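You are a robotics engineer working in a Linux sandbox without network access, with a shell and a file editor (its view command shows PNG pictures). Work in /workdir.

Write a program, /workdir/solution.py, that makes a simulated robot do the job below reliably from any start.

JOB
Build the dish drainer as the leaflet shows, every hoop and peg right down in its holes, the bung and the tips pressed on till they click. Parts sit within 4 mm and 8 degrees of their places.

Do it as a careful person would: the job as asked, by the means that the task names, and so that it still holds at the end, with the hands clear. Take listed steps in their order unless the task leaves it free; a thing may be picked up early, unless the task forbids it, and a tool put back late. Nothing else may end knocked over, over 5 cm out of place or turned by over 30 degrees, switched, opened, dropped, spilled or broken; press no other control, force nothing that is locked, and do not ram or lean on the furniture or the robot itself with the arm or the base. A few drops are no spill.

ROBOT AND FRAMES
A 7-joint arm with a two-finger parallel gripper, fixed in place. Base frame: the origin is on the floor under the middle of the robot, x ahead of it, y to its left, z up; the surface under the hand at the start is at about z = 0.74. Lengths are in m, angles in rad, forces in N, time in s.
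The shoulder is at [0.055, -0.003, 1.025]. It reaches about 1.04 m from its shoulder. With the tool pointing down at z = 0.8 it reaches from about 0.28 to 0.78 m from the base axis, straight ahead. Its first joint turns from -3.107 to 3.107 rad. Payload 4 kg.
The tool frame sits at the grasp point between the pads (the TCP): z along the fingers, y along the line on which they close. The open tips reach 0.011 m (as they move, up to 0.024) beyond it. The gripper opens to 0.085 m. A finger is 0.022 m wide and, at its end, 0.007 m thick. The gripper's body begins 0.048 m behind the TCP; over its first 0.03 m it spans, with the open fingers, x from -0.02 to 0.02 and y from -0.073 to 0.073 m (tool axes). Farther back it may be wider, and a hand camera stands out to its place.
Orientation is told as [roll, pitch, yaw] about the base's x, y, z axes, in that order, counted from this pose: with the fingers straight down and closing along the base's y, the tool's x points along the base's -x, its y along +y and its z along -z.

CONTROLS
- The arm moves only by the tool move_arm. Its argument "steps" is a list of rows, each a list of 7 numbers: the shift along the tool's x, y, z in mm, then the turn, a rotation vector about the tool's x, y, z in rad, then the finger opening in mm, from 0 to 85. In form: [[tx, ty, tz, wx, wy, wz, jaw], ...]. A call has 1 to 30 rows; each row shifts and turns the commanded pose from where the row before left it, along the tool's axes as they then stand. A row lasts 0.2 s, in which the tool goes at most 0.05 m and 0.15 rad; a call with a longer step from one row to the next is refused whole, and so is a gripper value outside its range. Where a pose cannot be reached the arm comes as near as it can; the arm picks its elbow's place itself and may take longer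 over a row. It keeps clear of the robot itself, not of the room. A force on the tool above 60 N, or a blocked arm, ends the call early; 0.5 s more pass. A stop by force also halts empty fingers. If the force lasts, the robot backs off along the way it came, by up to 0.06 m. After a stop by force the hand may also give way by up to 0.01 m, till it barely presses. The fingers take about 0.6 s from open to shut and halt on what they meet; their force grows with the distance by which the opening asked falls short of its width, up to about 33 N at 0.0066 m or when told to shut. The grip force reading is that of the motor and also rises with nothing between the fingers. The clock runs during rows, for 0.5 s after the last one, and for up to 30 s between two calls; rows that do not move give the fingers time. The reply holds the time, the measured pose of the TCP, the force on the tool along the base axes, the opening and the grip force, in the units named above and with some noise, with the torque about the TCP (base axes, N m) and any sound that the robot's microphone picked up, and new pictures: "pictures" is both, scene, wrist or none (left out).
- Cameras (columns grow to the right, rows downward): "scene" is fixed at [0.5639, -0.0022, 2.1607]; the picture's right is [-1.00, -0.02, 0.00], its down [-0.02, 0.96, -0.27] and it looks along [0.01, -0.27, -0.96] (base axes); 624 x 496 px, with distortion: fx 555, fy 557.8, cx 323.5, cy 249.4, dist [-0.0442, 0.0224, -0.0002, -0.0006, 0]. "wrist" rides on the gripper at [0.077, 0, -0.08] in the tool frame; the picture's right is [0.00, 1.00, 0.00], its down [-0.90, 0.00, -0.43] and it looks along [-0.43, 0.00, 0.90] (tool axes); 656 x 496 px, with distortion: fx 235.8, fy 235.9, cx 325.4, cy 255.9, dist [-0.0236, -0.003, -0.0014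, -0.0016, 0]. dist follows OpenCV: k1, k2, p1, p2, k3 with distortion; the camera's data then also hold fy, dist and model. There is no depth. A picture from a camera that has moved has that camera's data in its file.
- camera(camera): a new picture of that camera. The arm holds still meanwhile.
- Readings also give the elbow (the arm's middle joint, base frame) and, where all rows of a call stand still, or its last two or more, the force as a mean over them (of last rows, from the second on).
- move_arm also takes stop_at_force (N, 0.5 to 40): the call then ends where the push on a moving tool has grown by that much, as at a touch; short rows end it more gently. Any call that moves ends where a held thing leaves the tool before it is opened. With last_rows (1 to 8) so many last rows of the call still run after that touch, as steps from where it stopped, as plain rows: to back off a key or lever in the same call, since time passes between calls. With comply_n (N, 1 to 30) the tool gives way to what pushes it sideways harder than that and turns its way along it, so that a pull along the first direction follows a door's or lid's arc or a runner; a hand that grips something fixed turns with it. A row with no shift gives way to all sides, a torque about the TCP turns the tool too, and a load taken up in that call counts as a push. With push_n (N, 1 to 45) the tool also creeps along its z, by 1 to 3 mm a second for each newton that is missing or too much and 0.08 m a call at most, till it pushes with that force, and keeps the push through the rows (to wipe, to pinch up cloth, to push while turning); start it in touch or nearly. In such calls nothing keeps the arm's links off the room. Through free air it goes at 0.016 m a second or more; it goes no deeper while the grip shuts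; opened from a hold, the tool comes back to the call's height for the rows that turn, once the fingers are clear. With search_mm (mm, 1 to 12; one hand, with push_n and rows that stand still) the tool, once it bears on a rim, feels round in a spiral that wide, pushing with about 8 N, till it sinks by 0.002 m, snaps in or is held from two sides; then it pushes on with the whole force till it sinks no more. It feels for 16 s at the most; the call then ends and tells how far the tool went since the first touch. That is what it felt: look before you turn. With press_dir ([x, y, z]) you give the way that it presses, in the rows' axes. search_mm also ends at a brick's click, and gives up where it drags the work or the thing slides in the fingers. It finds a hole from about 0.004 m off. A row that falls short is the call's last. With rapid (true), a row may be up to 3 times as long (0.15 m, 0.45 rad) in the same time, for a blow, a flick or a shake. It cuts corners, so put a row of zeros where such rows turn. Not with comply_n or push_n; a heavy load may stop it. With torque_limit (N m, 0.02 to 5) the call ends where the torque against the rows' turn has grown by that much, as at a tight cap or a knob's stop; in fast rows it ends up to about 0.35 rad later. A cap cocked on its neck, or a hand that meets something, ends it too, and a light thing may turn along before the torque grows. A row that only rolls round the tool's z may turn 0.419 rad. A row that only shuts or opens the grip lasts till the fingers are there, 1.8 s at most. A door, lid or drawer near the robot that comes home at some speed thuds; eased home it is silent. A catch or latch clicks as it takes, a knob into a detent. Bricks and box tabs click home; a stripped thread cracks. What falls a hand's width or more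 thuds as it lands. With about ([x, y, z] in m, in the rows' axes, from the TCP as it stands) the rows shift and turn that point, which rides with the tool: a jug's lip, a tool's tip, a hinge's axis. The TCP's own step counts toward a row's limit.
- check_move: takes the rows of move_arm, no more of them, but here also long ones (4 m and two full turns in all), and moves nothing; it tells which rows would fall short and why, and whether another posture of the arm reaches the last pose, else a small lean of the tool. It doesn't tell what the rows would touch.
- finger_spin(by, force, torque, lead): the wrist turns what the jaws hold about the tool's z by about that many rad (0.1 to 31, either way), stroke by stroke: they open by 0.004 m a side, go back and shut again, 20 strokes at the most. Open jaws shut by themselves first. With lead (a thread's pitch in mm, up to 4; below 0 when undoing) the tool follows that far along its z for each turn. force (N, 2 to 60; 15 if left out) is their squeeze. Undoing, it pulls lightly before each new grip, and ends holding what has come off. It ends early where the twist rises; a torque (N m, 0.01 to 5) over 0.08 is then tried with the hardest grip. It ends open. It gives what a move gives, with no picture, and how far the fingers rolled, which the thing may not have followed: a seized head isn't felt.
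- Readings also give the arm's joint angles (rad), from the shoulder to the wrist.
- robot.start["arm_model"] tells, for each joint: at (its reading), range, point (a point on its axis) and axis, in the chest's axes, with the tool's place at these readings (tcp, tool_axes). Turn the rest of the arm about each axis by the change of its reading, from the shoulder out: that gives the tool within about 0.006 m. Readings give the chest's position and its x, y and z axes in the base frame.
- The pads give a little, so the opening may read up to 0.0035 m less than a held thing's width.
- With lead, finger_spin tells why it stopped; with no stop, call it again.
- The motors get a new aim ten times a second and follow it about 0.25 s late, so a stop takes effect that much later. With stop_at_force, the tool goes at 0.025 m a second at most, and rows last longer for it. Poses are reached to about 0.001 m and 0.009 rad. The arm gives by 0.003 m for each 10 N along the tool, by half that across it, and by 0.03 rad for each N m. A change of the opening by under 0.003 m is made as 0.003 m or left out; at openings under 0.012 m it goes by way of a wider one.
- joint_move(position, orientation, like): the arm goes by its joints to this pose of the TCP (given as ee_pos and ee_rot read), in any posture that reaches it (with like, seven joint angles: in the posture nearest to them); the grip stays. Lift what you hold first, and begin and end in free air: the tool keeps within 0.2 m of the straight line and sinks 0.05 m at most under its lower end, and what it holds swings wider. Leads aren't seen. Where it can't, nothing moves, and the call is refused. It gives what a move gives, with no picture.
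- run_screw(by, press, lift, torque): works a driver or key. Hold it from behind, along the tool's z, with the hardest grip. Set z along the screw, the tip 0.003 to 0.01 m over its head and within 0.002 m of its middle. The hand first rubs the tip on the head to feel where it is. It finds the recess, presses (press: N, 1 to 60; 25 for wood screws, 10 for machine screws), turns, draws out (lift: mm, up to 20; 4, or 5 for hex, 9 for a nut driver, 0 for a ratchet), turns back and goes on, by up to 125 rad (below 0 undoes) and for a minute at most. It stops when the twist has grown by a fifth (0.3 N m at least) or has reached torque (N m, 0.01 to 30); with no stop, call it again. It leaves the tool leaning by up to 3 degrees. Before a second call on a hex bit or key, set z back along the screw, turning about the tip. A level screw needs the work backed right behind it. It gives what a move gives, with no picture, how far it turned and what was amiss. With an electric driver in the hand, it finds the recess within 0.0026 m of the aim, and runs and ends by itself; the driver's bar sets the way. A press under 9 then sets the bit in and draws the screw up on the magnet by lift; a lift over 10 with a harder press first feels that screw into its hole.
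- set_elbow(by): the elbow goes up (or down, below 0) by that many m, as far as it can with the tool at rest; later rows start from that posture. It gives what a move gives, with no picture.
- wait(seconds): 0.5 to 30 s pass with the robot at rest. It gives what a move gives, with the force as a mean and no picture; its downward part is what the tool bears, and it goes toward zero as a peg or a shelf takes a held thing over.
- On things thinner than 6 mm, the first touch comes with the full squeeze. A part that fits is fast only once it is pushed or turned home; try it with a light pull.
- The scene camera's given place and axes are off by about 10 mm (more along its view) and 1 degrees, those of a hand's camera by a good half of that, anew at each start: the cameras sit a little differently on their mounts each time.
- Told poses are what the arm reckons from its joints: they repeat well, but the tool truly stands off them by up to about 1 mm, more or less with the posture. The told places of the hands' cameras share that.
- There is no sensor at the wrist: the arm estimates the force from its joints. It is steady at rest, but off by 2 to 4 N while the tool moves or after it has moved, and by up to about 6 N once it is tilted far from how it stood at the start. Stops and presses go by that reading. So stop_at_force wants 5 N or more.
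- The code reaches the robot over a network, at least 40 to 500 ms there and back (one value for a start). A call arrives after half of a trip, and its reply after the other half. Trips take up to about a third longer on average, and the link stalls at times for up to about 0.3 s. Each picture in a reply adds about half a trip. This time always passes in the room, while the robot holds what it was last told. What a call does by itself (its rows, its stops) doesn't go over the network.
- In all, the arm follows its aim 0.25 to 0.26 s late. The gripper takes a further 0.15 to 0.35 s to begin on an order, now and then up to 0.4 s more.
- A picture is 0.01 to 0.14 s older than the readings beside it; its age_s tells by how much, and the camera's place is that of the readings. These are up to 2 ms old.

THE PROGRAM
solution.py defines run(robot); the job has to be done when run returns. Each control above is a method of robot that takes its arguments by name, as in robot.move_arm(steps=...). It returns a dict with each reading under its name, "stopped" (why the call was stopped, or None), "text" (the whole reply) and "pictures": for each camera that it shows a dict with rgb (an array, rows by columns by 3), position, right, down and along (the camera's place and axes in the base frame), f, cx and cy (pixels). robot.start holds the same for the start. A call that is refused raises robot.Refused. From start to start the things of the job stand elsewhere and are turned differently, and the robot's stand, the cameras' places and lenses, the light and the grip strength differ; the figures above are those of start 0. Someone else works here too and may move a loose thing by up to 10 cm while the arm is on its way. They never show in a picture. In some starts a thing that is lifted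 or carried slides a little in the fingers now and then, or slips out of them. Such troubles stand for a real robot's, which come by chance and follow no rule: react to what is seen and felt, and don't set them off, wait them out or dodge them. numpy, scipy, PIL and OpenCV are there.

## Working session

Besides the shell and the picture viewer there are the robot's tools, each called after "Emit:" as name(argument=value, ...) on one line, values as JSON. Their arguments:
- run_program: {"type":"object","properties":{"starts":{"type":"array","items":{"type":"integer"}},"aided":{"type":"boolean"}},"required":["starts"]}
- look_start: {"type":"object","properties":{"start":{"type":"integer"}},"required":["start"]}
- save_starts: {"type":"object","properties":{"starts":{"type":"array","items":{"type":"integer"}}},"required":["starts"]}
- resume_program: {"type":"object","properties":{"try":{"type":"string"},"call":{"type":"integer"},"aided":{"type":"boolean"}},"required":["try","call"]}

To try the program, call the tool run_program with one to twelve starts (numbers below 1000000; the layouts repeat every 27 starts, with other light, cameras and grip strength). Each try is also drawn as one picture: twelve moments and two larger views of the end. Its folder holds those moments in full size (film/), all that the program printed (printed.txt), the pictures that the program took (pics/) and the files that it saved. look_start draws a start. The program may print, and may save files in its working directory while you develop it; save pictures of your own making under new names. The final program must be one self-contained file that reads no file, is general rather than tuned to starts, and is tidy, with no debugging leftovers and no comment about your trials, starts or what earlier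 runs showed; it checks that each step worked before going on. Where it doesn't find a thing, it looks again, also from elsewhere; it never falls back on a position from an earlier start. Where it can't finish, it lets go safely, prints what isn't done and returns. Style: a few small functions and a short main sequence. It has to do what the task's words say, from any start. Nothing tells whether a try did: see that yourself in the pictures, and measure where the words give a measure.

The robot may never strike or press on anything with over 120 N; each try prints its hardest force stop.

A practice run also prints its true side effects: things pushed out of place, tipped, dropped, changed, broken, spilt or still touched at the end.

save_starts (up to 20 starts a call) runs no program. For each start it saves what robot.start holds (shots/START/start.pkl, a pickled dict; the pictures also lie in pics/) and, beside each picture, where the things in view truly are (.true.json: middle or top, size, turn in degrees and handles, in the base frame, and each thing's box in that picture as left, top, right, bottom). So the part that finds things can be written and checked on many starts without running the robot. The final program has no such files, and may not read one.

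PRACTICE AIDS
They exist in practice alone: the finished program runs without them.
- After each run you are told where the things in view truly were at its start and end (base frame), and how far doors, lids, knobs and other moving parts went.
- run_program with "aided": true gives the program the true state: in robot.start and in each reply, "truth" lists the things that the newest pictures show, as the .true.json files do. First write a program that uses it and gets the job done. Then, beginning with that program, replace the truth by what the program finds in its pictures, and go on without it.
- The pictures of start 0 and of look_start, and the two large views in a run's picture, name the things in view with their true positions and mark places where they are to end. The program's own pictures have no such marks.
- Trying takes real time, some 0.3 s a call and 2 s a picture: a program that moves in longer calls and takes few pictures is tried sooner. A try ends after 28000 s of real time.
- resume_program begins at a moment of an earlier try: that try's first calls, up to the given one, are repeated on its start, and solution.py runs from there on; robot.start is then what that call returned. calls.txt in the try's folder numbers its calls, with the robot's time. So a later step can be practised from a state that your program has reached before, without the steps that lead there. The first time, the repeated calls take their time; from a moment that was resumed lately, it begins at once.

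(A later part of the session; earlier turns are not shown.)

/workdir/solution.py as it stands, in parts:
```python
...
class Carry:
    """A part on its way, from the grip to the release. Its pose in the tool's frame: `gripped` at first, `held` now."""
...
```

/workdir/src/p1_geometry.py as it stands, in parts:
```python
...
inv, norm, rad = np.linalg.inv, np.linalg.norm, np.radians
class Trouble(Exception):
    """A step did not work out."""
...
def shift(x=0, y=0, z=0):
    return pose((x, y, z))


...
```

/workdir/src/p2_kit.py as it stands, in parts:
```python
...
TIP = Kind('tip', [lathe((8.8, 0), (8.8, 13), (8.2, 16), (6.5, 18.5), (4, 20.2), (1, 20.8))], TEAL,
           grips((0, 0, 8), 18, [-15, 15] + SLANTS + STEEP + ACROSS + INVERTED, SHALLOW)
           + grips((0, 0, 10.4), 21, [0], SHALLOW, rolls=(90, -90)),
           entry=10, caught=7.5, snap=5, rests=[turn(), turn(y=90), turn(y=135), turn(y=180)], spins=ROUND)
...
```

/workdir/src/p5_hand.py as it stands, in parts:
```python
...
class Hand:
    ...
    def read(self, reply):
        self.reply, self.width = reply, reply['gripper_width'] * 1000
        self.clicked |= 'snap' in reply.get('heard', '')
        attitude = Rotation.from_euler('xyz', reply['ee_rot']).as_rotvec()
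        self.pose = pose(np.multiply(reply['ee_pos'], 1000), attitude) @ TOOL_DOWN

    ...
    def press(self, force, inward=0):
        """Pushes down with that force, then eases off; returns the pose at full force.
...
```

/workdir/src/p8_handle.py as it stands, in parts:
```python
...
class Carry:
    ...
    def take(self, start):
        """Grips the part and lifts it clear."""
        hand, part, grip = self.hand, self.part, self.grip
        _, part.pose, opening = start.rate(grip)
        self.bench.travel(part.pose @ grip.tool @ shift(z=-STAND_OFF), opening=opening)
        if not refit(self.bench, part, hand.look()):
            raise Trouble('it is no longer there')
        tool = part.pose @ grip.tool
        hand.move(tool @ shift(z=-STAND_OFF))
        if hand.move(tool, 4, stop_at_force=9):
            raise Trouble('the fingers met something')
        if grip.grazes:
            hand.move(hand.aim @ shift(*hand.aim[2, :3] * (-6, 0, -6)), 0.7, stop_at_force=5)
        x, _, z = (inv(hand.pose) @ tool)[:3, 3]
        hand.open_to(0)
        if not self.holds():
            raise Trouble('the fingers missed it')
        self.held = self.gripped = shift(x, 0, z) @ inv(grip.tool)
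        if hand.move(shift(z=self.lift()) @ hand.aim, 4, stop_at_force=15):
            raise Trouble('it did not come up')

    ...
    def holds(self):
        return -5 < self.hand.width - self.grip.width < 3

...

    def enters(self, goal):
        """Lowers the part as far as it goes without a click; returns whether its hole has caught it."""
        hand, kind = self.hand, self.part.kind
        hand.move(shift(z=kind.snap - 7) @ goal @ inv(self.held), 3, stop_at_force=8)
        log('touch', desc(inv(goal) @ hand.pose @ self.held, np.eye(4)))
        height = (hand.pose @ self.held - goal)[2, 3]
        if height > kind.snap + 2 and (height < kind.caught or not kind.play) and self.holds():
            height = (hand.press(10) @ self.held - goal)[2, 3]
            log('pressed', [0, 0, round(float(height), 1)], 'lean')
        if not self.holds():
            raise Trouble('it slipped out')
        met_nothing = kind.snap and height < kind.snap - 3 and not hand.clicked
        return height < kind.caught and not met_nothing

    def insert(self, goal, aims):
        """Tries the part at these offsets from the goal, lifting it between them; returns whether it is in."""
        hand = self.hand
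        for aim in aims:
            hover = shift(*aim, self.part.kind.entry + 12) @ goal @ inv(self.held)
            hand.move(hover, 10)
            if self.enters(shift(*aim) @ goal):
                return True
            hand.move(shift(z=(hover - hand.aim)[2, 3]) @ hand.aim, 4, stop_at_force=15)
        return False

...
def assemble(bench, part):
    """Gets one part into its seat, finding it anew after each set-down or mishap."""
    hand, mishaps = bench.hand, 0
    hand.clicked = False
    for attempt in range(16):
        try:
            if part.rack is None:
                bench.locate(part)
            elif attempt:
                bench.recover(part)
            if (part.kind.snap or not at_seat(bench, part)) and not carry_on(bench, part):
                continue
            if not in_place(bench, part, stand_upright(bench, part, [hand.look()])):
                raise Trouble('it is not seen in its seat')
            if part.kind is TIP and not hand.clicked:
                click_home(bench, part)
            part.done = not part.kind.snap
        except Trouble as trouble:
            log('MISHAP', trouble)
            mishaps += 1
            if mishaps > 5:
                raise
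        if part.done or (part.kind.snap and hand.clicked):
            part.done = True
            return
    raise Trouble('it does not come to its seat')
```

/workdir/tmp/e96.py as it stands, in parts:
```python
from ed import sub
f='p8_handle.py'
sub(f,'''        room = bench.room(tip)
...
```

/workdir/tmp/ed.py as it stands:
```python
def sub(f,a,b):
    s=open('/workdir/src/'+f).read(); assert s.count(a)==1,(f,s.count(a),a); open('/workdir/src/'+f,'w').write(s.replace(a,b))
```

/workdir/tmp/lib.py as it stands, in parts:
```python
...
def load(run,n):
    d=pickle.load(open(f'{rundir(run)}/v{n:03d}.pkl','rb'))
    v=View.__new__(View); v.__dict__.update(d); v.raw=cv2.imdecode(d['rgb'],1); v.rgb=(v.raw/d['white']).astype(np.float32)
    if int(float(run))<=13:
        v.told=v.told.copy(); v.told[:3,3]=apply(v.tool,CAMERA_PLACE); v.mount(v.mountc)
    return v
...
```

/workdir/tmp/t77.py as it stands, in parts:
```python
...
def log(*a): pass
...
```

```bash
cd /workdir; cat src/p7_bench.py; cat src/dev_jam.py; cat src/dev_jam_cfg.txt; cat src/build.py; cat src/dev_run.py; ls runs | tail -20
```

```text
# ---------------------------------------------------------------- looking round

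SURVEYS = [[(300, -130), (30, -160), (270, 50), (470, -110)], [(-250, -160), (-300, 40), (0, 20), (470, 100)]]


def aloft(azimuth):
    """A pose of the hand high over the table, in that direction from the robot."""
    return turn(z=azimuth) @ shift(460, 0, 1040) @ turn(z=180) @ TOOL_DOWN


class Bench:
    """The hand, the tray and the parts as they were last seen."""

    def __init__(self, robot):
        self.hand, self.tray, self.slide, self.parts = Hand(robot), None, np.eye(4), leaflet_steps()

    def room(self, moved=None):
        return Room(self.tray, self.parts, moved)

    def solids(self, sought=None):
        """What can hide the part `sought`. Other kinds of its colour are taken larger, lest they pass for it."""
        solids = [(self.tray, FIXTURES[2:])]
        if sought is None or sought.rack is None:
            solids.append((self.tray @ LEAFLET[0], LEAFLET[1]))
        for part in self.parts:
            if part is not sought and part.pose is not None:
                alike = sought and sought.kind is not part.kind and sought.kind.paint is part.kind.paint
                solids.append((part.pose, part.kind.boxes + (np.array([[-7], [7]]) if alike else 0)))
        return solids

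    def seat_of(self, part):
        """Where the part belongs: upright, under the mouth of its base as that was last seen."""
        if part.base is None:
            return self.slide @ self.tray @ part.seat
        mouth = part.base.pose @ part.seat @ shift(z=part.kind.entry)
        return pose(mouth[:3, 3] - (0, 0, part.kind.entry), (0, 0, np.arctan2(mouth[1, 0], mouth[0, 0])))

    def travel(self, goal, part=None, held=None, opening=None):
        """Takes the hand, and the part that it holds at the pose `held`, to the goal by a clear way."""
        hand = self.hand
        hand.raise_elbow()
        width, jaw = (hand.width, hand.jaw) if opening is None else (opening, opening)
        rise, rest = self.room(part).route(hand.aim, goal, (hand.width, width), part and (part.kind, held))
        stopped = hand.follow(rise + rest, [hand.jaw] * len(rise) + [jaw] * len(rest))
        if stopped or norm(hand.pose[:3, 3] - goal[:3, 3]) > 5:
            raise Trouble(stopped or 'the arm fell short')

    def withdraw(self):
        """Takes the open hand well clear of the work."""
        if self.tray is not None:
            with contextlib.suppress(Trouble):
                self.travel(aloft(np.degrees(np.arctan2(self.tray[1, 3], self.tray[0, 3]))), opening=85)

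    def viewpoints(self, points, count, distances, sought=None, pitches=(-20, 0, 20)):
        """Clear poses of the hand that show the points from well separated sides."""
        room, solids, camera = self.room(), self.solids(sought), copy.copy(self.hand.view)
        camera.opening = 85
        eye, target, options, chosen = inv(camera.tool) @ camera.pose, points.mean(0), [], []
        for heading, pitch, distance in itertools.product(range(0, 360, 30), pitches, distances):
            attitude = turn(z=heading) @ TOOL_DOWN @ turn(y=pitch)
            tool = within_reach(shift(*target - apply(attitude @ eye, (0, 0, distance))) @ attitude)
            if wrist_joints(tool) and room.gap(tool, hand_boxes(85)) > MARGIN:
                shown = 1 - hidden(camera.seen_from(tool), points, solids).mean()
                ray = target - apply(tool, eye[:3, 3])
                options.append((3 * shown - norm(ray) / 250 - strain(tool) / 4, ray / norm(ray), tool))
        if not options:
            raise Trouble('there is no place to look from')
        for _ in range(count):
            chosen.append(max(options, key=lambda option: option[0] + min(
                [1.5 * norm(option[1] - other[1]) for other in chosen], default=0)))
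        tools = sorted((tool for _, _, tool in chosen), key=lambda tool: wrist_joints(tool)[1])
        return tools if self.hand.reply['joint angles'][6] < 0 else tools[::-1]

    def look_from(self, tools):
        """Pictures from those of the poses that the hand gets to."""
        views = []
        for tool in tools:
            with contextlib.suppress(Trouble):
                self.travel(tool, opening=85)
                views.append(self.hand.look())
        return views or [self.hand.look()]

    def look_closely(self, part):
        size = 2 * part.kind.middle[2]
        return self.look_from(self.viewpoints(part.points()[::7], 3, (115 + size, 150 + size, 200 + size), part))

    def glimpses(self):
        """The first pictures, then more from a sweep high over the table."""
        hand = self.hand
        yield hand.view
        yield View(hand.robot.start['pictures']['scene'])
        for azimuth in (-45, -70, -20, 10, 40):
            hand.move(aloft(azimuth))
            yield hand.look()

    def find_tray(self):
        """Measures the tray's pose, and on it the camera's mount and its white."""
        self.hand.unwind()
        for view in self.glimpses():
            self.tray = spot_tray(view)
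            if self.tray is None:
                continue
            self.place_racked()
            views = self.look_from(self.viewpoints(hole_points(self.tray), 7, (210, 260), pitches=(-25, -5, 15)))
            found = adjust(views, self.tray)
            if found:
                self.hand.mount, self.tray = found
                plain = apply(self.tray, block((-150, -60, 0), (40, 0, 0), 10))[None]
                self.hand.white *= np.median([sample(view.rgb, view.project(plain))[0] for view in views], (0, 1))
                self.place_racked()
                return
        raise Trouble('the tray is not to be seen')

    def place_racked(self):
        for part in self.parts:
            if part.rack is not None:
                part.pose = self.tray @ part.rack

    def patch(self, x, y):
        return apply(self.tray, block((x - 70, y - 60, 0), (x + 70, y + 60, 0), 20))

    def survey(self):
        """Finds out roughly where the loose parts are."""
        loose = [part for part in self.parts if part.rack is None and not part.done]
        views = []
        for targets in SURVEYS:
            for x, y in targets:
                views += self.look_from(self.viewpoints(self.patch(x, y), 1, (280,), pitches=(-20, -10)))
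            for part in loose:
                part.pose = None
            for part in sorted(loose, key=lambda part: -part.kind.middle[2]):
                self.spot(part, views, 0.25)
            if all(part.pose is not None for part in loose):
                return

    def spot(self, part, views, least, near=None):
        """Takes the likeliest match in the views for the part's pose, if `least` of its outline is found."""
        solids = self.solids(part)
        taken = [other.pose[:3, 3] for other in self.parts
                 if other is not part and other.kind is part.kind and other.pose is not None]
        places = [place for place in likely_places(part.kind, views, self.tray, solids)
                  if all(norm((place - other)[:2]) > 17 for other in taken)]
        if near is not None:
            places.sort(key=lambda place: norm(place - near))
        best = least
        for place in places[:3]:
            placed, support = identify(part.kind, place, views, self.tray, solids)
            if support > best:
                part.pose, best = placed, support
            if best > 0.55:
                break
        return best > least

    def spot_in_hole(self, part, views):
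        """Takes the part to stand loose in its hole, if it was last seen near that and the views agree."""
        loose = shift(z=part.kind.snap) @ self.seat_of(part)
        if norm((loose - part.pose)[:3, 3]) > 40:
            return False
        placed, support = fit_resting(part.kind, loose, views, self.solids(part), (8, 6, 4, 2.5, 2, 2))
        part.pose = placed if support > 0.55 else part.pose
        return support > 0.55

    def locate(self, part):
        """Measures a loose part's pose from close by, searching anew if it is not where it was."""
        for _ in range(3):
            if part.pose is not None:
                views = self.look_closely(part)
                if self.spot_in_hole(part, views) or self.spot(part, views, 0.45, apply(part.pose, part.kind.middle)):
                    return
            self.survey()
        raise Trouble('it is not to be seen')

    def match(self, part, guesses, views, least):
        """Takes the guess that fits the views best for the part's pose, if `least` of its outline is found."""
        fits = [fit_free(part.kind, guess, views, self.tray, self.solids(part)) for guess in guesses]
        placed, support = max(fits, key=lambda found: found[1])
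        log('match', part.kind.name, [v.n for v in views], desc(placed), np.round([found[1] for found in fits], 2).tolist())
        part.pose = placed if support > least else part.pose
        return support > least

    def recover(self, part):
        """Finds a part that has left the hand, however it has come to rest."""
        kind, likely = part.kind, [part.pose, self.seat_of(part)]
        known = [apply(other.pose, piece) for other in self.parts if other is not part and other.pose is not None
                 for piece in other.kind.pieces]
        known += [apply(self.tray, corners(np.maximum(rim, (-999, -999, -4))[None])) for rim in FIXTURES[3:7]]
        upended = shift(*kind.middle) @ turn(x=180) @ shift(*-kind.middle)
        last = [(inv(self.tray) @ place)[:2, 3] for place in [self.hand.pose] + likely]
        for x, y in last + SURVEYS[0] + SURVEYS[1]:
            views = self.look_from(self.viewpoints(self.patch(x, y), 6, (230, 280), part))
            if (self.match(part, likely + stray_poses(kind, views, self.tray @ shift(x, y), known), views, 0.35)
                    and self.match(part, [part.pose, part.pose @ upended], self.look_closely(part), 0.4)):
                return
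        raise Trouble('it is not to be seen')
import sys
np.set_printoptions(precision=1, suppress=True, linewidth=200)
exec(open('/workdir/src/dev_jam_cfg.txt').read())
def run(robot):
    robot.start['pictures'] = robot.camera(camera='wrist')['pictures']
    hand = Hand(robot); hand.jaw = 0
    def peg():
        t = [t for t in robot.camera(camera='wrist')['truth'] if t['name'] == 'glass peg']
        t = min(t, key=lambda t: norm(np.multiply(t['centre'][:2], 1000) - hand.pose[:2, 3]))
        return np.multiply(t['centre'], 1000).round().astype(int).tolist(), t.get('tilt')
    def h(): return round(hand.pose[2, 3] - Z0, 1)
    experiment(hand, peg, h)
Z0 = 774 + 119.7 + 4
def experiment(hand, peg, h):
    print('start', h(), peg())
    base = hand.aim; top = 10
    for r, a in ((4.5, 45), (4.5, 225), (4, 135), (4, 315), (3.3, 45), (3.3, 225), (2.5, 135), (2.5, 315), (0, 0)):
            o = shift(r * np.cos(rad(a)), r * np.sin(rad(a)), 0) @ base
            hand.move(o, 10)
            hand.move(shift(z=top - 12 - h()) @ o, 3, stop_at_force=8); t = h()
            p1 = hand.press(10) if t > top - 3 else hand.pose
            p = hand.press(18, inward=0.2) if p1[2, 3] - Z0 > top - 2.5 else p1
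            hand.move(shift(z=4) @ hand.aim, 4); q = peg()
            print(r, a, 'touch', t, 'press', round(p1[2, 3] - Z0, 1), round(p[2, 3] - Z0, 1), (p - o)[:2, 3], hand.clicked, q)
            top = p[2, 3] - Z0
            if hand.clicked or q[0][2] > 818: return
            hand.move(o, 4)
import sys,glob,re
code=''.join(open(f).read() for f in sorted(glob.glob('/workdir/src/p[0-9]*.py')))
if __name__=='__main__':
    extra=''.join(open('/workdir/src/'+f).read() for f in sys.argv[1:])
    if not extra: code=re.sub(r'(?m)^ +log\(.*\n','',code)
    open('/workdir/solution.py','w').write(code.rstrip('\n')+'\n'+('\n\n'+extra if extra else ''))
import traceback, glob
RESUME = None
STOP = 99
exec(open('/workdir/src/dev_cfg.txt').read())
_assemble = assemble
def assemble(b, p):
    i = b.parts.index(p)
    if p.done: return
    if i >= STOP: raise Trouble('dev stop')
    dump(f's{i:02d}'); log('=== PART', i, p.kind.name)
    try: _assemble(b, p)
    except Exception as e:
        log('TROUBLE', e, traceback.format_exc()); b.hand.look(); dump(); raise
    logtruth(p.kind.name.split()[-1]); dump()
_find_tray, _survey = Bench.find_tray, Bench.survey
def find_tray(b):
    if not STATE.get('resumed'):
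        _find_tray(b); log('tray', desc(b.tray, np.eye(4)), 'mount', b.hand.mount[:3,3], np.degrees(rotvec(b.hand.mount)), b.hand.white); return
    st = pickle.load(open(glob.glob(f'/workdir/runs/{RESUME[0]:03d}_start{RESUME[2]}')[0] + f'/s{RESUME[1]:02d}.pkl', 'rb'))
    b.tray, b.hand.mount, b.hand.white, b.hand.jaw = st['tray'], st['mount'], st['white'], round(b.hand.width)
    b.slide = st.get('slide', b.slide)
    b.hand.view.mount(st['mount'])
    STATE['calls'] = st['calls'] + 1
    for p, (T, d) in zip(b.parts, st['parts']): p.pose, p.done = T, d
    STATE['skip'] = True
def survey(b):
    if not STATE.pop('skip', False): log('SURVEY'); _survey(b)
Bench.find_tray, Bench.survey = find_tray, survey
_run = run
def run(robot):
    if RESUME and robot.start['time_s'] > 0:
        STATE['resumed'] = True
        robot.start['pictures'] = robot.camera(camera='wrist')['pictures']
    try: _run(robot)
    except Exception as e:
        log('CRASH', traceback.format_exc()); print('CRASH', repr(e))
042_start707
042_start708
042_start713
043_start1001
043_start1203
043_start1405
043_start1607
043_start1809
043_start2011
043_start2213
043_start2415
043_start2617
043_start2819
043_start3021
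043_start3223
044_start1809
045_start1809
046_start1809
047_start1809
048_start1809
```

```bash
cd /workdir; cat src/dev_base.py; cat src/dev_cfg.txt; cat tmp/ed.py; cat tmp/lg.sh tmp/ev.sh tmp/odd.sh; ls runs | grep 042 | tr '\n' ' '; ls runs/042_start707 | tr '\n' ' '
```

```text
import pickle, time
np.set_printoptions(precision=1, suppress=True, linewidth=200)
LOG = open('log.txt', 'w')
STATE = {'n': 0, 'calls': 0, 'bench': None}
def log(*a):
    print(f"[{STATE['calls']}]", *a, file=LOG, flush=True)
def desc(T, tray=None):
    if T is None: return 'None'
    tray = STATE['bench'].tray if tray is None else tray
    L = inv(tray) @ T if tray is not None else T
    return f"{np.round(L[:3,3],1)} lean {lean(L):.1f} dir {np.degrees(np.arctan2(L[1,2],L[0,2])):.0f} spin {np.degrees(np.arctan2(-L[0,1],L[1,1])):.1f}"
class Spy:
    def __init__(s, r): s.r = r; s.start = r.start; s.Refused = r.Refused
    def __getattr__(s, name):
        f = getattr(s.r, name)
        def call(**kw):
            out = f(**kw); STATE['calls'] += 1; STATE['last'] = out
            if name == 'camera': STATE['truth'] = out.get('truth')
            if name not in ('camera', 'wait') or 'heard' in out:
                known = ('time_s','ee_pos','ee_rot','ft_force','wrist_torque','gripper_width','grip_force','joint angles','elbow','chest ','joints allow','mean force')
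                lines = [l for l in out['text'].split('\n') if not l.startswith(known)]
                b = STATE['bench']; p = np.multiply(out['ee_pos'], 1000)
                if b is not None and b.tray is not None: p = apply(inv(b.tray), p)
                log('  ', name, len(kw.get('steps', [])), {k: v for k, v in kw.items() if k not in ('steps', 'press_dir')} or '', 't', out['time_s'], p, 'F', out['ft_force'], 'w', round(out['gripper_width']*1000, 1), 'j', np.round(out['joint angles'], 1), lines or '')
            return out
        return call
_look = Hand.look
def look(self):
    v = _look(self); STATE['n'] += 1; v.n = STATE['n']; b = STATE['bench']
    d = dict(v.__dict__); d['rgb'] = np.round(v.rgb * self.white).astype(np.uint8); d['white'] = self.white; d['mountc'] = self.mount
    d['tray'] = b.tray; d['parts'] = [(p.kind.name, p.pose, p.done) for p in b.parts]; d['truth'] = STATE['last'].get('truth')
    d['rgb'] = cv2.imencode('.png', d['rgb'])[1]
    pickle.dump(d, open(f"v{v.n:03d}.pkl", 'wb')); log('   look', v.n)
    return v
Hand.look = look
_identify = identify
def identify(kind, point, views, tray, solids):
    t = time.time(); out = _identify(kind, point, views, tray, solids)
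    log('identify', kind.name, apply(inv(tray), point), [v.n for v in views], '->', desc(out[0]), round(out[1], 2), f'{time.time()-t:.1f}s'); return out
_init = Bench.__init__
def init(self, robot):
    STATE['bench'] = self; _init(self, Spy(robot))
Bench.__init__ = init
def dump(name='state'):
    b = STATE['bench']
    pickle.dump(dict(tray=b.tray, slide=b.slide, mount=b.hand.mount, white=b.hand.white, parts=[(p.pose, p.done) for p in b.parts], calls=STATE['calls']), open(name + '.pkl', 'wb'))

_fit = fit
DEPTH = [0]
def fit(kind, prior, pivot, spread, views, solids, reaches=(6, 4, 2.5, 2), carried=False):
    out = _fit(kind, prior, pivot, spread, views, solids, reaches, carried)
    if not DEPTH[0] and spread[4] != 1.5:
        d = inv(pivot) @ out[0] @ inv(prior) @ pivot
        log('fit', kind.name, 'carried' if carried else desc(out[0]), [v.n for v in views], 'moved', d[:3, 3], np.degrees(rotvec(d)), 'support', round(out[1], 2))
        pickle.dump(dict(kind=kind.name, prior=prior, pivot=pivot, spread=spread, carried=bool(carried), out=out, views=[v.n for v in views]), open(f"f{views[-1].n:03d}_{kind.name.replace(' ', '')}{'_c%d%d' % (spread[0], spread[4]) if carried else ''}.pkl", 'wb'))
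    return out
_identify2 = identify
def identify(*a):
    DEPTH[0] += 1
    try: return _identify2(*a)
    finally: DEPTH[0] -= 1
_plan = plan
def plan(bench, part):
    t = time.time(); out = _plan(bench, part)
    if out is None: log('PLAN none', f'{time.time()-t:.1f}s'); return None
    g = out[0]
    a, b = out[1].rate(g), out[2].rate(g)
    log('PLAN', part.kind.name, ('seat' if out[3] else 'stage') + f"{lean(a[1] @ g.tool @ TOOL_DOWN):.0f}/{lean(b[1] @ g.tool @ TOOL_DOWN):.0f}", 'w', g.width, 'opening', a[2], 'spot', np.array(g.spot), 'pick', desc(a[1] @ g.tool @ TOOL_DOWN), '| put', desc(b[1] @ g.tool @ TOOL_DOWN), f'{time.time()-t:.1f}s')
    return out
def logtruth(name=None):
    b = STATE['bench']; tr = b.hand.view.__dict__.get('truth')
    for t in STATE.get('truth') or []:
        if name is None or name in t['name']: log('   truth', t['name'], apply(inv(b.tray), np.multiply(t['centre'], 1000)), 'yaw', t.get('yaw'), 'tilt', t.get('tilt'), t.get('foot_top_z'))
RESUME=None
def sub(f,a,b):
    s=open('/workdir/src/'+f).read(); assert s.count(a)==1,(f,s.count(a),a); open('/workdir/src/'+f,'w').write(s.replace(a,b))
#!/bin/bash
# lg.sh RUN [FROM_PART] [TO_PART] : short log
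r=${1%%.*}; s='*'; [[ $1 == *.* ]] && s=${1##*.}
f=$(ls -d /workdir/runs/$(printf %03d $r)_start$s)/log.txt
sed -n "/PART ${2:-0} /,/PART ${3:-99} /p" $f | grep -v '   look ' | grep -vE '(move_arm [0-9]+|set_elbow 0 .*)  ?t .*\] $' | sed -e "s/the force on the tool changed by as much as was asked; the commanded pose now lies on the row's line, as far along as the tool got/FORCE/" -e "s/ j \[[^]]*\]//" -e "s/'stop_at_force'/saf/" | cut -c1-${W:-260}
#!/bin/bash
# events of a run
bash /workdir/tmp/lg.sh $1 ${2:-0} ${3:-99} | awk '/=== PART/{printf "\n%s %s %s:", $4,$5,$6; next} /PLAN/{printf " <%s>", ($4=="hoop")?$5:$4; next} /pusher touch/{next} / touch /{sub(/.*touch /,""); sub(/ lean.*/,""); printf " t%s",$0; next} / searched /{sub(/.*searched /,""); sub(/ lean.*/,""); printf " SEARCH%s",$0; next} / pressed /{sub(/.*pressed /,""); sub(/ lean.*/,""); printf " p%s",$0; next} / pushed /{sub(/.*pushed /,""); sub(/ lean.*/,""); printf " P%s",$0; next} / placed /{sub(/.*placed /,""); n=$NF; sub(/ dir.*/,""); printf " =%s %.2f",$0,n; next} /heard/{match($0,/heard: [^]]*/); printf " (%s)", substr($0,RSTART+7,RLENGTH-8)} /TROUBLE|MISHAP|CRASH|SURVEY/{printf " %s",$0} /stopped/&&!/FORCE/&&!/search_mm/{match($0,/stopped.*/); printf " !!%s", substr($0,RSTART,60)}' | sed -e 's/  */ /g' -e 's/\[ /[/g' -e 's/ \]/]/g'; echo
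#!/bin/bash
# only the unusual parts of runs
r=$1; shift
for d in /workdir/runs/$(printf %03d $r)_start*; do s=${d##*start}; echo "-- $r.$s $(tail -1 $d/printed.txt)"; bash /workdir/tmp/ev.sh $r.$s | grep -E 'MISHAP|TROUBLE|CRASH|SURVEY|SEARCH|!!|thud|<.*<|P\[.*P\[|=[^=]* 0\.[0-4][0-9]' | cut -c1-${W:-420}; done
042_start625 042_start652 042_start679 042_start700 042_start701 042_start702 042_start703 042_start704 042_start705 042_start707 042_start708 042_start713 calls.txt f015_bung.pkl f016_bung_c01.pkl f016_bung_c21.pkl f016_bung_c26.pkl f017_bung.pkl f020_bung.pkl f021_bung.pkl f022_bung_c01.pkl f022_bung_c21.pkl f022_bung_c26.pkl f023_bung.pkl f027_cup.pkl f028_cup_c01.pkl f028_cup_c21.pkl f028_cup_c26.pkl f032_cup.pkl f033_cup_c01.pkl f033_cup_c21.pkl f033_cup_c26.pkl f034_cup.pkl f035_divider.pkl f036_cup.pkl f036_divider_c01.pkl f036_divider_c21.pkl f036_divider_c26.pkl f037_cup.pkl f039_divider_c01.pkl f039_divider_c21.pkl f039_divider_c26.pkl f040_divider.pkl f041_tallhoop.pkl f042_tallhoop_c01.pkl f042_tallhoop_c21.pkl f042_tallhoop_c26.pkl f043_tallhoop.pkl f046_tallhoop.pkl f047_platehoop.pkl f048_platehoop_c01.pkl f048_platehoop_c21.pkl f048_platehoop_c26.pkl f049_platehoop.pkl f050_platehoop.pkl f051_platehoop_c01.pkl f051_platehoop_c21.pkl f051_platehoop_c26.pkl f052_platehoop.pkl f053_platehoop.pkl f054_platehoop_c01.pkl f054_platehoop_c21.pkl f054_platehoop_c26.pkl f055_platehoop.pkl f056_platehoop.pkl f057_platehoop_c01.pkl f057_platehoop_c21.pkl f057_platehoop_c26.pkl f058_platehoop.pkl f059_platehoop.pkl f060_platehoop_c01.pkl f060_platehoop_c21.pkl f060_platehoop_c26.pkl f061_platehoop.pkl f062_platehoop.pkl f063_platehoop_c01.pkl f063_platehoop_c21.pkl f063_platehoop_c26.pkl f064_platehoop.pkl f065_peg.pkl f066_peg_c01.pkl f066_peg_c21.pkl f066_peg_c26.pkl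 f067_peg.pkl f068_peg.pkl f069_peg_c01.pkl f069_peg_c21.pkl f069_peg_c26.pkl f070_peg.pkl f071_peg.pkl f072_peg_c01.pkl f072_peg_c21.pkl f072_peg_c26.pkl f073_peg.pkl f074_peg.pkl f075_peg_c01.pkl f075_peg_c21.pkl f075_peg_c26.pkl f076_peg.pkl f080_tip.pkl f081_peg.pkl f081_tip_c01.pkl f081_tip_c21.pkl f081_tip_c26.pkl f082_tip.pkl f086_tip.pkl f087_peg.pkl f087_tip_c01.pkl f087_tip_c21.pkl f087_tip_c26.pkl f088_tip.pkl f092_tip.pkl f093_peg.pkl f093_tip_c01.pkl f093_tip_c21.pkl f093_tip_c26.pkl f094_tip.pkl f098_tip.pkl f099_peg.pkl f099_tip_c01.pkl f099_tip_c21.pkl f099_tip_c26.pkl f100_tip.pkl f103_bung.pkl f103_cup.pkl f103_divider.pkl f103_peg.pkl f103_platehoop.pkl f103_tallhoop.pkl f103_tip.pkl f106_platehoop.pkl film film.png log.txt pics printed.txt s00.pkl s01.pkl s02.pkl s03.pkl s04.pkl s05.pkl s06.pkl s07.pkl s08.pkl s09.pkl s10.pkl s11.pkl s12.pkl s13.pkl s14.pkl s15.pkl s16.pkl s17.pkl solution.py state.pkl v001.pkl v002.pkl v003.pkl v004.pkl v005.pkl v006.pkl v007.pkl v008.pkl v009.pkl v010.pkl v011.pkl v012.pkl v013.pkl v014.pkl v015.pkl v016.pkl v017.pkl v018.pkl v019.pkl v020.pkl v021.pkl v022.pkl v023.pkl v024.pkl v025.pkl v026.pkl v027.pkl v028.pkl v029.pkl v030.pkl v031.pkl v032.pkl v033.pkl v034.pkl v035.pkl v036.pkl v037.pkl v038.pkl v039.pkl v040.pkl v041.pkl v042.pkl v043.pkl v044.pkl v045.pkl v046.pkl v047.pkl v048.pkl v049.pkl v050.pkl v051.pkl v052.pkl v053.pkl v054.pkl v055.pkl v056.pkl v057.pkl v058.pkl v059.pkl v060.pkl v061.pkl v062.pkl v063.pkl v064.pkl v065.pkl v066.pkl v067.pkl v068.pkl v069.pkl v070.pkl v071.pkl v072.pkl v073.pkl v074.pkl v075.pkl v076.pkl v077.pkl v078.pkl v079.pkl v080.pkl v081.pkl v082.pkl v083.pkl v084.pkl v085.pkl v086.pkl v087.pkl v088.pkl v089.pkl v090.pkl v091.pkl v092.pkl v093.pkl v094.pkl v095.pkl v096.pkl v097.pkl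 v098.pkl v099.pkl v100.pkl v101.pkl v102.pkl v103.pkl v104.pkl v105.pkl v106.pkl 
```

```bash
cd /workdir; for s in 1001 1203 1405 1607 1809 2011 2213 2415 2617 2819 3021 3223; do echo $s $(wc -l < runs/043_start$s/calls.txt) $(grep -c thud runs/043_start$s/calls.txt) $(tail -1 runs/043_start$s/printed.txt); done; sed -n 400,416p runs/043_start1809/calls.txt | cut -c1-200
```

```text
1001 508 0 The drainer is built.
1203 477 0 The drainer is built.
1405 578 0 The drainer is built.
1607 553 0 The drainer is built.
1809 1154 0 Not done: tip, tip, tip, tip
2011 463 0 The drainer is built.
2213 632 0 The drainer is built.
2415 489 0 The drainer is built.
2617 503 0 The drainer is built.
2819 455 0 The drainer is built.
3021 576 0 The drainer is built.
3223 537 0 The drainer is built.
400 874.6 s move_arm
401 875.7 s wait
402 875.8 s camera
403 876.8 s move_arm
404 879.2 s move_arm
405 880.4 s move_arm
406 882.4 s move_arm
407 887.2 s move_arm
408 888.3 s wait
409 888.4 s camera
410 889.8 s move_arm
411 892.5 s move_arm
412 895.2 s move_arm
413 897.2 s move_arm
414 898.6 s move_arm
415 900.5 s move_arm
416 901.6 s wait
```

```bash
cd /workdir; cp -r src src_bak_043; cd tmp; cat > e50.py <<'EOF'
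from ed import sub
sub('p8_handle.py','''    def enters(self, goal):
        """Lowers the part as far as it goes without a click; returns whether its hole has caught it."""
''','''    def gauge(self, goal):
        """Presses a tip that stays high: it clicks, or else it stands on top of its peg, which tells how it is held."""
        tool = self.hand.press(16, inward=0.2)
        log('gauged', [0, 0, round(float((tool @ self.held - goal)[2, 3]), 1)], 'lean')
        self.held, self.gripped = (inv(tool) @ shift(z=TIP.entry - (tool @ held - goal)[2, 3]) @ tool @ held
                                   for held in (self.held, self.gripped))

    def enters(self, goal, first):
        """Lowers the part as far as it goes with a light push; returns whether its hole has caught it."""
''')
sub('p8_handle.py','''        if not self.holds():
            raise Trouble('it slipped out')
        met_nothing = kind.snap and height < kind.snap - 3 and not hand.clicked
        return height < kind.caught and not met_nothing
''','''        if kind is TIP and first and height >= kind.caught and self.holds() and not hand.clicked:
            self.gauge(goal)
        if not self.holds():
            raise Trouble('it slipped out')
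        if kind.snap:  # any lower, and it has met nothing
            return hand.clicked or kind.snap - 3 <= height < kind.caught
        return height < kind.caught
''')
sub('p8_handle.py','''            if self.enters(shift(*aim) @ goal):
''','''            if self.enters(shift(*aim) @ goal, aim == aims[0]):
''')
sub('p8_handle.py','''    hand, mishaps = bench.hand, 0
    hand.clicked = False
''','''    hand, mishaps = bench.hand, 0
    hand.clicked = part.done = False
''')
sub('p8_handle.py','''            if mishaps > 5:
                raise
''','''            if mishaps > 5:
                raise
            if part.kind is TIP and not hand.clicked:
                assemble(bench, part.base)
''')
EOF
python3 e50.py; cd ..; sed -i 's|/ pressed /{|/ gauged /{sub(/.*gauged /,""); sub(/ lean.*/,""); printf " G%s",$0; next} / pressed /{|' tmp/ev.sh
python3 - <<'EOF'
import pickle
for s in (707,708,713,700,701):
    print(s, pickle.load(open(f'/workdir/runs/042_start{s}/s14.pkl','rb'))['calls'], open(f'/workdir/runs/042_start{s}/calls.txt').read().count('\n'))
EOF
bash tmp/ev.sh 42.707 14; head -3 runs/042_start707/calls.txt
```

```text
707 371 519
708 429 591
713 324 471
700 311 450
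701 465 604

14 tip : <seat1/0> t[-0.6 0.1 6.1] =[-0.3 0.4 0.1] lean 2.2 0.87 (snap) P[0.3 -0.6 -6.2]
15 tip : <seat0/0> t[-0.9 0.7 6.4] =[0.2 -0. 0.] lean 0.4 0.92 (snap) P[1.5 -0.5 -6.1]
16 tip : <seat1/0> t[-0.9 -0.6 4.8] =[-0.1 1.2 0.3] lean 0.4 0.92 (snap) P[1.1 -0.5 -6.]
17 tip : <seat1/0> t[-1.7 -0.2 4.9] =[0.3 0.4 0.2] lean 1.6 0.92 (snap) P[0.4 0.2 -6.2]
18 inspect : =[-0.2 -0.7 1.6] lean 0.4 0.94 =[-1.6 0.6 -0.1] lean 0.9 0.69 =[-3.1 0.7 0.4] lean 1.7 0.68 =[0. -0.2 -0.2] lean 0.1 0.76 =[-0.1 -0.4 -0.1] lean 0.5 0.70 =[-0.2 -0.4 -0.1] lean 0.6 0.69 =[-0.3 -0.2 -1.3] lean 0.5 0.60 =[0.2 -0.1 -1.] lean 1.1 0.67 =[-0. -0.2 -0.7] lean 0.5 0.70 =[-0.2 -0. -0.4] lean 0.1 0.74 =[-0.3 -0.9 -0.] lean 0.5 0.84 =[0.1 -0.7 -0.] lean 0.1 0.81 =[-0.6 0.2 0.] lean 1.0 0.80 =[-0.6 -0.9 -0.1] lean 0.1 0.67 =[-0.5 -0.3 0.5] lean 1.1 0.81 =[-0. 0.2 0.3] lean 1.4 0.85 =[-0.9 1.1 1.3] lean 0.7 0.94 =[-0. 0.7 0.8] lean 0.4 0.83
1 4.1 s move_arm
2 12.0 s move_arm
3 13.6 s move_arm
```

```bash
cd /workdir; for d in runs/0{2[3-9],3[0-9],4[0-2]}_start*; do [ -f $d/log.txt ] || continue; awk -v d=$d '/=== PART/{k=$5} / touch /&&!/pusher/&&(k=="tip"||k=="bung"){s=$0; sub(/.*touch \[ */,"",s); sub(/\].*/,"",s); n=split(s,a," "); print k, a[3], d, $1}' $d/log.txt; done > tmp/touch.txt; python3 - <<'EOF'
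import numpy as np
L=[l.split() for l in open('/workdir/tmp/touch.txt')]
for k in ('tip','bung'):
    h=np.array([float(l[1]) for l in L if l[0]==k]); print(k,len(h),dict(zip(range(-3,22),np.histogram(h,np.arange(-3,23))[0].tolist())))
for l in L:
    if (l[0]=='tip' and (float(l[1])<3.5 or 7<float(l[1]))) or (l[0]=='bung' and float(l[1])<4): print(*l)
EOF
```

```text
tip 247 {-3: 0, -2: 0, -1: 0, 0: 1, 1: 0, 2: 1, 3: 4, 4: 84, 5: 117, 6: 19, 7: 8, 8: 1, 9: 1, 10: 4, 11: 0, 12: 0, 13: 1, 14: 0, 15: 0, 16: 0, 17: 0, 18: 0, 19: 0, 20: 3, 21: 2}
bung 301 {-3: 0, -2: 0, -1: 0, 0: 0, 1: 0, 2: 0, 3: 0, 4: 1, 5: 2, 6: 47, 7: 37, 8: 6, 9: 1, 10: 5, 11: 6, 12: 2, 13: 5, 14: 3, 15: 1, 16: 0, 17: 9, 18: 107, 19: 3, 20: 8, 21: 0}
tip 10.1 runs/026_start37 [494]
tip 7.3 runs/026_start39 [377]
tip 7.2 runs/026_start43 [373]
tip 10. runs/029_start50 [398]
tip 7.1 runs/029_start54 [397]
tip 13.5 runs/029_start57 [411]
tip 22.4 runs/029_start57 [425]
tip 20.9 runs/029_start57 [430]
tip 21.2 runs/029_start57 [435]
tip 21.2 runs/029_start57 [440]
tip 20.9 runs/029_start57 [445]
tip 20.9 runs/029_start57 [450]
tip 10.4 runs/033_start73 [418]
tip 10. runs/040_start544 [420]
tip 0.1 runs/040_start555 [357]
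tip 7.4 runs/041_start566 [442]
tip 7.6 runs/041_start566 [538]
tip 7.8 runs/042_start625 [464]
tip 8. runs/042_start652 [616]
tip 2.8 runs/042_start679 [534]
tip 7.1 runs/042_start703 [493]
tip 9.7 runs/042_start708 [544]
tip 7.4 runs/042_start713 [438]
```

```bash
cd /workdir; for x in 40.555 42.679 42.708 42.652 42.625 40.544 33.73; do echo "-- $x"; bash tmp/ev.sh $x 14 18 | grep tip | cut -c1-300; done; bash tmp/lg.sh 40.555 14 18 | grep -n -B8 -A12 'touch \[.* 0\.1\]' | cut -c1-220 | head -40
```

```text
-- 40.555
14 tip : <stage56/35> <seat45/45> [327] MISHAP there is no clear way <seat39/55> t[-0.2 0.3 0.1] (thud) =[-0. 0. -0.] lean 0.0 0.00 =[0.3 0.7 -0.3] lean 0.0 0.00 [371] MISHAP it is not seen in its seat <3.7s> [381] MISHAP there is no way to grip it <3.9s> [391] MISHAP there is no way to grip it <4.0
-- 42.679
14 tip : <stage2/0> <seat54/35> t[-0.9 1.2 5.3] =[-0. 0.1 -0.4] lean 1.1 0.96 (snap) P[0.3 -0.6 -5.6]
15 tip : <seat0/0> t[-1.2 -0.5 4.8] =[-0.3 0.6 0.4] lean 0.5 0.98 (snap) P[0.6 -0.3 -5.6]
16 tip : <seat0/0> t[-0.9 0.2 2.8] =[-0.2 0.6 0.3] lean 0.4 0.93 (snap) P[1.3 -0.2 -5.5]
17 tip : <seat1/0> t[-0.1 -0.1 4.8] =[0. 0.4 0.4] lean 0.8 0.98 (snap) P[0.7 -0.3 -5.4]
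-- 42.708
14 tip : <seat1/0> t[-1.1 -0.3 5.] =[-0.7 0. 0.6] lean 1.2 0.96 (snap) P[1.6 0.3 -4.9]
15 tip : <seat0/0> t[-1.1 0.3 5.1] =[-0.1 0.2 0.5] lean 0.6 0.98 (snap) P[0.9 -0.2 -5.]
16 tip : <seat1/0> t[-0.1 0.2 6.] =[-0.3 0.7 0.6] lean 0.5 0.96 (snap) P[-0.1 0.1 -5.1]
17 tip : <seat1/0> t[-0.2 -0.1 9.7] p[0, 0, 9.1] t[-1.2 0.5 4.8] =[-0.4 0.5 0.6] lean 0.7 0.99 (snap) P[1.4 0.1 -4.9]
-- 42.652
14 tip : <stage3/0> <seat54/35> t[-1.3 0.5 6.] =[0.2 -0.4 -0.7] lean 1.1 0.95 (snap) P[1.3 -1. -6.1]
15 tip : <seat1/0> t[-1. 0.2 8.] p[0, 0, 6.0] =[-0.2 0.2 0.1] lean 0.6 0.84 (snap) P[1.1 -0.7 -6.5]
16 tip : <seat0/0> t[-0.1 -0.2 4.4] =[-0.5 0.7 0.3] lean 1.7 0.94 (snap) P[1.5 -0.1 -6.2]
17 tip : <seat0/0> t[-0.2 0.5 4.7] =[0.3 0.6 0.1] lean 1.3 0.94 (snap) P[1.7 -0.2 -6.1]
-- 42.625
14 tip : <stage1/0> <seat58/30> t[-1.5 -0.8 7.8] p[0, 0, 6.5] =[1.7 -0. -1.] lean 0.1 0.85 (snap) P[0.4 -0.1 -5.1]
15 tip : <seat0/0> t[0.1 0.5 5.] =[-0.3 0.5 0.3] lean 1.1 0.93 (snap) P[1.2 -0.1 -5.3]
16 tip : <seat1/0> t[-2.2 -0.3 4.1] =[-0.3 0.7 0.2] lean 1.8 0.82 (snap) P[0.7 -0.7 -5.2]
17 tip : <seat2/0> t[-0.1 0.2 5.3] =[-0.4 0.3 0.3] lean 2.3 0.93 (snap) P[0.8 0.4 -5.2]
-- 40.544
14 tip : <stage0/0> <seat54/35> t[-0.8 -0.1 10.] (snap) p[0, 0, 0.3] =[-0.5 -0.1 -0.5] lean 0.7 0.94
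15 tip : <seat0/0> t[0.6 0.1 4.9] =[-0.4 0.2 0.4] lean 0.8 0.98 (snap) P[0.5 -0.3 -5.3]
16 tip : <seat13/10> t[-1. -0.3 5.1] =[0.2 0.3 0.5] lean 1.2 0.89 (snap) P[1.5 -0.4 -5.2]
17 tip : <seat1/0> t[-1.1 0.2 5.] =[-0. 0.8 0.4] lean 0.8 0.96 (snap) P[1.4 0.2 -5.2]
-- 33.73
14 tip : <seat34/55> t[1.2 0.5 5.1] =[0. -0.3 0.6] lean 1.2 0.95 (snap) P[-0.8 1.1 -5.8]
15 tip : <seat9/10> t[-1. 0.1 10.4] p[0, 0, 4.7] =[-0.5 1.6 1.] lean 1.0 0.98 (snap) P[1. 0.4 -5.6]
16 tip : <seat0/0> t[-0.5 0.1 6.8] =[-0.7 0.2 0.9] lean 1.4 0.94 (snap) P[0.5 0.4 -5.6]
17 tip : <seat0/0> t[0. 0.4 6.] =[0.3 0.3 0.8] lean 1.0 0.97 (snap) P[1.5 0.5 -5.6]
29-[348] held [-4.8  0.4 10.4] [0.  1.6 0. ] 0.84 0.12
30-[349]    set_elbow 0 {'by': 0.15} t 733.8 [ 91.  -20.5 127.8] F [0.3, -2.6, -0.9] w 14.8 ['out of reach, approached as far as the arm can: row 1']
31-[355] fit tip carried [74, 75, 76] moved [-0.2  0.2  0.1] [-0.1 -0.6 -0.1] support 0.47
32-[355] fit tip carried [74, 75, 76] moved [-3.7  0.6  7.1] [-1.4  1.4 -0.4] support 0.53
33-[355] fit tip carried [74, 75, 76] moved [-2.2  0.7  5.1] [-4.6  6.9 -0.4] support 0.54
34-[355] held [-4.9  0.6 11. ] [ 0.1  4.2 -0.3] 0.64 0.12
35-[355] fit peg [ 65.  -5. -17.] lean 0.0 dir 0 spin -90.0 [74] moved [0. 0. 0.] [ 0.  0. -0.] support 0.0
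36-[357]    move_arm 8 {saf: 8} t 744.7 [ 89.9   1.3 118.2] F [-0.4, -1.9, 4.0] w 17.2 
37:[357] touch [-0.2  0.3  0.1] lean 0.2 dir -21 spin -0.1
38-[358]    move_arm 1  t 745.7 [ 89.8   1.4 116.1] F [0.3, -1.7, 0.6] w 26.4 ['heard: thud']
39-[359]    move_arm 5 {saf: 15} t 747.6 [114.4   7.3 136.5] F [-0.5, -3.1, -0.1] w 26.4 
40-[361] fit tip [65. -5. 98.] lean 0.0 dir 0 spin 15.0 [77] moved [-0.  0. -0.] [0. 0. 0.] support 0.0
41-[361] placed [-0.  0. -0.] lean 0.0 dir 0 spin -0.0 0.0
42-[371] fit tip [64.3 -5.3 97.7] lean 0.0 dir -155 spin 15.0 [78, 79, 80] moved [ 0.3  0.7 -0.3] [-0.  0. -0.] support 0.0
43-[371] placed [ 0.3  0.7 -0.3] lean 0.0 dir 70 spin -0.0 0.003905231762613347
44-[371] MISHAP it is not seen in its seat
45-[381] fit tip [65.3 -4.7 98. ] lean 0.0 dir 35 spin -90.0 [81, 82, 83] moved [-0.3  0.3  0. ] [-0. -0. -0.] support 0.0
46-[381] identify tip [120.    4.   10.4] [81, 82, 83] -> [119.5   5.5   0.7] lean 0.9 dir -124 spin 145.7 0.91 1.2s
47-[381] PLAN none 3.7s
48-[381] MISHAP there is no way to grip it
49-[391] identify tip [120.    4.   10.4] [84, 85, 86] -> [119.5   5.5   0.5] lean 1.0 dir -97 spin 145.4 0.86 1.0s
```

```bash
cd /workdir; cat > src/dev_cfg.txt <<'EOF'
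RESUME=(42,14,707)
ERR={14:(0,0,4.5),15:(3.5,2,4),16:(-3,-3,0),17:(1,0,6)}
_insert = Carry.insert
def _ins(self, goal, aims):
    i = self.bench.parts.index(self.part)
    if i in ERR:
        e = ERR.pop(i); t = self.hand.pose
        self.held = inv(t) @ shift(*e) @ t @ self.held; log('INJECT', e)
    return _insert(self, goal, aims)
Carry.insert = _ins
EOF
python3 src/build.py dev_base.py dev_run.py; python3 -m py_compile solution.py && echo ok
```

```text
ok
```

Emit:
resume_program(try="042_start707", call=371, aided=true)

```text
start 707: the program ran to its end; ended at 1256 s after 172 calls; force stops 0; side effects: none; picture: runs/049_start707/film.png
truly, at the start (base frame, m): plate hoop middle [0.752, -0.141, 0.803], turned -135.0 degrees; plate hoop middle [0.729, -0.163, 0.803], turned -135.0 degrees; plate hoop middle [0.706, -0.186, 0.803], turned -135.0 degrees; plate hoop middle [0.684, -0.209, 0.803], turned -135.0 degrees; plate hoop middle [0.661, -0.231, 0.803], turned -135.0 degrees; plate hoop middle [0.639, -0.254, 0.803], turned -135.0 degrees; glass peg middle [0.356, -0.586, 0.814], turned -135.0 degrees; glass peg middle [0.323, -0.619, 0.814], turned -135.0 degrees; glass peg middle [0.291, -0.651, 0.814], turned -135.0 degrees; glass peg middle [0.258, -0.684, 0.814], turned -135.0 degrees; tall hoop middle [0.782, -0.287, 0.826], turned -135.0 degrees; cutlery cup middle [0.423, -0.697, 0.795], turned -94.0 degrees; cup divider middle [0.339, -0.744, 0.807], turned -135.0 degrees; peg tip middle [0.301, -0.479, 0.76], turned 117.0 degrees; peg tip middle [0.285, -0.576, 0.76], turned -52.0 degrees; peg tip middle [0.235, -0.6, 0.76], turned -135.0 degrees
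truly, at the end (base frame, m): plate hoop middle [0.633, -0.343, 0.806], turned -135.0 degrees; plate hoop middle [0.612, -0.365, 0.806], turned -135.0 degrees; plate hoop middle [0.591, -0.386, 0.806], turned -135.0 degrees; plate hoop middle [0.57, -0.407, 0.806], turned -135.0 degrees; plate hoop middle [0.549, -0.429, 0.806], turned -135.0 degrees; plate hoop middle [0.528, -0.45, 0.806], turned -135.0 degrees; glass peg middle [0.502, -0.51, 0.817], turned -120.0 degrees; glass peg middle [0.453, -0.461, 0.817], turned -120.0 degrees; glass peg middle [0.45, -0.563, 0.817], turned -120.0 degrees; glass peg middle [0.4, -0.513, 0.817], turned -120.0 degrees; tall hoop middle [0.653, -0.469, 0.829], turned -135.0 degrees; cutlery cup middle [0.514, -0.593, 0.802], turned 46.0 degrees; cup divider middle [0.514, -0.593, 0.814], turned -134.0 degrees; peg tip middle [0.45, -0.563, 0.877], turned 125.0 degrees; peg tip middle [0.4, -0.513, 0.877], turned -43.0 degrees; peg tip middle [0.453, -0.461, 0.877], turned -112.0 degrees
The drainer is built.
```

```bash
cd /workdir; bash tmp/ev.sh 49.707 14 18 | grep tip | cut -c1-500; bash tmp/lg.sh 49.707 14 18 | grep -E 'INJECT|held|gauged|touch|pressed|push_n' | cut -c1-200
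```

```text
14 tip : <seat2/0> t[-0.6 0.1 9.6] (snap) p[0, 0, 4.1] =[-0.4 0.5 0.1] lean 1.5 0.89
15 tip : <seat0/0> t[-1.2 0.1 14.7] p[0, 0, 14.0] G[0, 0, 13.3] t[-1.3 -0. 5.7] =[-0.2 -0.1 0.1] lean 0.9 0.96 (snap) P[1.7 0.5 -6.1]
16 tip : <seat0/0> t[-0.5 -1. 9.6] p[0, 0, 8.8] G[0, 0, 8.2] t[-0.9 0.1 5.9] =[0.1 0.8 0.1] lean 1.4 0.88 (snap) P[1.4 -0.3 -6.1]
17 tip : <seat1/0> t[-1.2 -0.3 10.6] (snap) p[0, 0, 5.7] =[-0.5 0.4 0.3] lean 0.5 0.95
[393] held [-0.6  0.7 -0.2] [0.1 0.6 0. ] 0.73 0
[393] INJECT (0, 0, 4.5)
[395] touch [-0.6  0.1  9.6] lean 0.4 dir -11 spin -0.2
[396]    move_arm 10 {'push_n': 10} t 917.3 [ 64.6  -1.5 119.5] F [-2.1, -0.4, 8.1] w 17.6 ['heard: snap']
[397]    move_arm 7 {'push_n': 3} t 919.5 [ 64.6  -2.4 119.5] F [-1.9, -0.6, 2.8] w 17.6 
[397] pressed [0, 0, 4.1] lean
[421] held [-0.5  0.5 -0.1] [-0.7 -0.3 -0. ] 0.59 0
[421] INJECT (3.5, 2, 4)
[423] touch [-1.2  0.1 14.7] lean 0.3 dir -28 spin 0.0
[424]    move_arm 10 {'push_n': 10} t 983.3 [ 69.4 -72.4 129.7] F [-1.1, 0.4, 10.3] w 17.6 
[425]    move_arm 7 {'push_n': 3} t 985.5 [ 68.8 -73.5 129.8] F [-0.4, 0.0, 2.2] w 17.6 
[425] pressed [0, 0, 14.0] lean
[426]    move_arm 10 {'push_n': 16} t 988.3 [ 69.3 -72.8 129. ] F [0.1, 0.6, 16.3] w 17.6 
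[427]    move_arm 7 {'push_n': 3} t 990.6 [ 69.4 -73.8 129.5] F [-0.3, -0.1, 3.7] w 17.6 
[427] gauged [0, 0, 13.3] lean
[437] held [-0.1  0.4 -0. ] [ 1.1 -0.4  0. ] 0.6 0
[439] touch [-1.3 -0.   5.7] lean 0.1 dir -45 spin 0.1
[445] pusher touch [ 0.2  0.3 -0.9] lean 0.2 dir 135 spin 0.1
[446]    move_arm 10 {'push_n': 27} t 1022.0 [ 66.7 -75.6 136. ] F [-2.3, -0.6, 28.3] w 0.0 ['heard: snap']
[447]    move_arm 7 {'push_n': 3} t 1024.2 [ 66.6 -76.4 136.6] F [-3.1, 0.0, 3.2] w 0.0 
[468] held [-0.5  0.8 -0.1] [-0.   0.1 -0. ] 0.8 0
[468] INJECT (-3, -3, 0)
[470] touch [-0.5 -1.   9.6] lean 0.7 dir -21 spin 0.2
[471]    move_arm 10 {'push_n': 10} t 1084.1 [134.4  -5.7 128.9] F [-2.6, -1.6, 9.8] w 17.9 
[472]    move_arm 7 {'push_n': 3} t 1086.3 [134.4  -6.3 129.3] F [-2.6, -1.3, 3.4] w 17.9 
[472] pressed [0, 0, 8.8] lean
[473]    move_arm 10 {'push_n': 16} t 1089.1 [134.7  -6.7 128.3] F [-1.9, -1.8, 16.3] w 17.9 
[474]    move_arm 7 {'push_n': 3} t 1091.3 [133.5  -6.5 128.2] F [-1.4, -2.2, 2.8] w 17.9 
[474] gauged [0, 0, 8.2] lean
[484] held [0.3 0.9 0.1] [-1.8 -0.6 -0.1] 0.79 0
[486] touch [-0.9  0.1  5.9] lean 0.2 dir 71 spin -0.0
[492] pusher touch [-1.4 -0.  -0.7] lean 0.2 dir -15 spin 0.0
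[493]    move_arm 10 {'push_n': 27} t 1123.2 [138.8  -6.5 135.9] F [-1.8, -1.0, 28.2] w 0.0 ['heard: snap']
[494]    move_arm 7 {'push_n': 3} t 1125.4 [139.3  -6.6 136.5] F [-1.4, -0.9, 4.0] w 0.0 
[514] held [0.4 0.5 0.1] [ 0.  -0.2 -0. ] 0.67 0
[514] INJECT (1, 0, 6)
[516] touch [-1.2 -0.3 10.6] lean 0.3 dir 6 spin 0.0
[517]    move_arm 10 {'push_n': 10} t 1182.7 [141.4 -72.3 119.1] F [-1.9, -0.8, 9.2] w 17.3 ['heard: snap']
[518]    move_arm 7 {'push_n': 3} t 1185.0 [141.1 -72.7 119.3] F [-1.9, -0.7, 2.8] w 17.3 
[518] pressed [0, 0, 5.7] lean
```

```bash
cd /workdir; cat > src/dev_cfg.txt <<'EOF'
RESUME=(42,14,707)
STOP=16
ERR={14:1}
_enters = Carry.enters
def _ent(self, goal, first):
    i = self.bench.parts.index(self.part)
    out = _enters(self, goal, first)
    if i in ERR:
        ERR.pop(i); log('INJECT'); return False
    return out
Carry.enters = _ent
EOF
python3 src/build.py dev_base.py dev_run.py; python3 -m py_compile solution.py && echo ok
```

```text
ok
```

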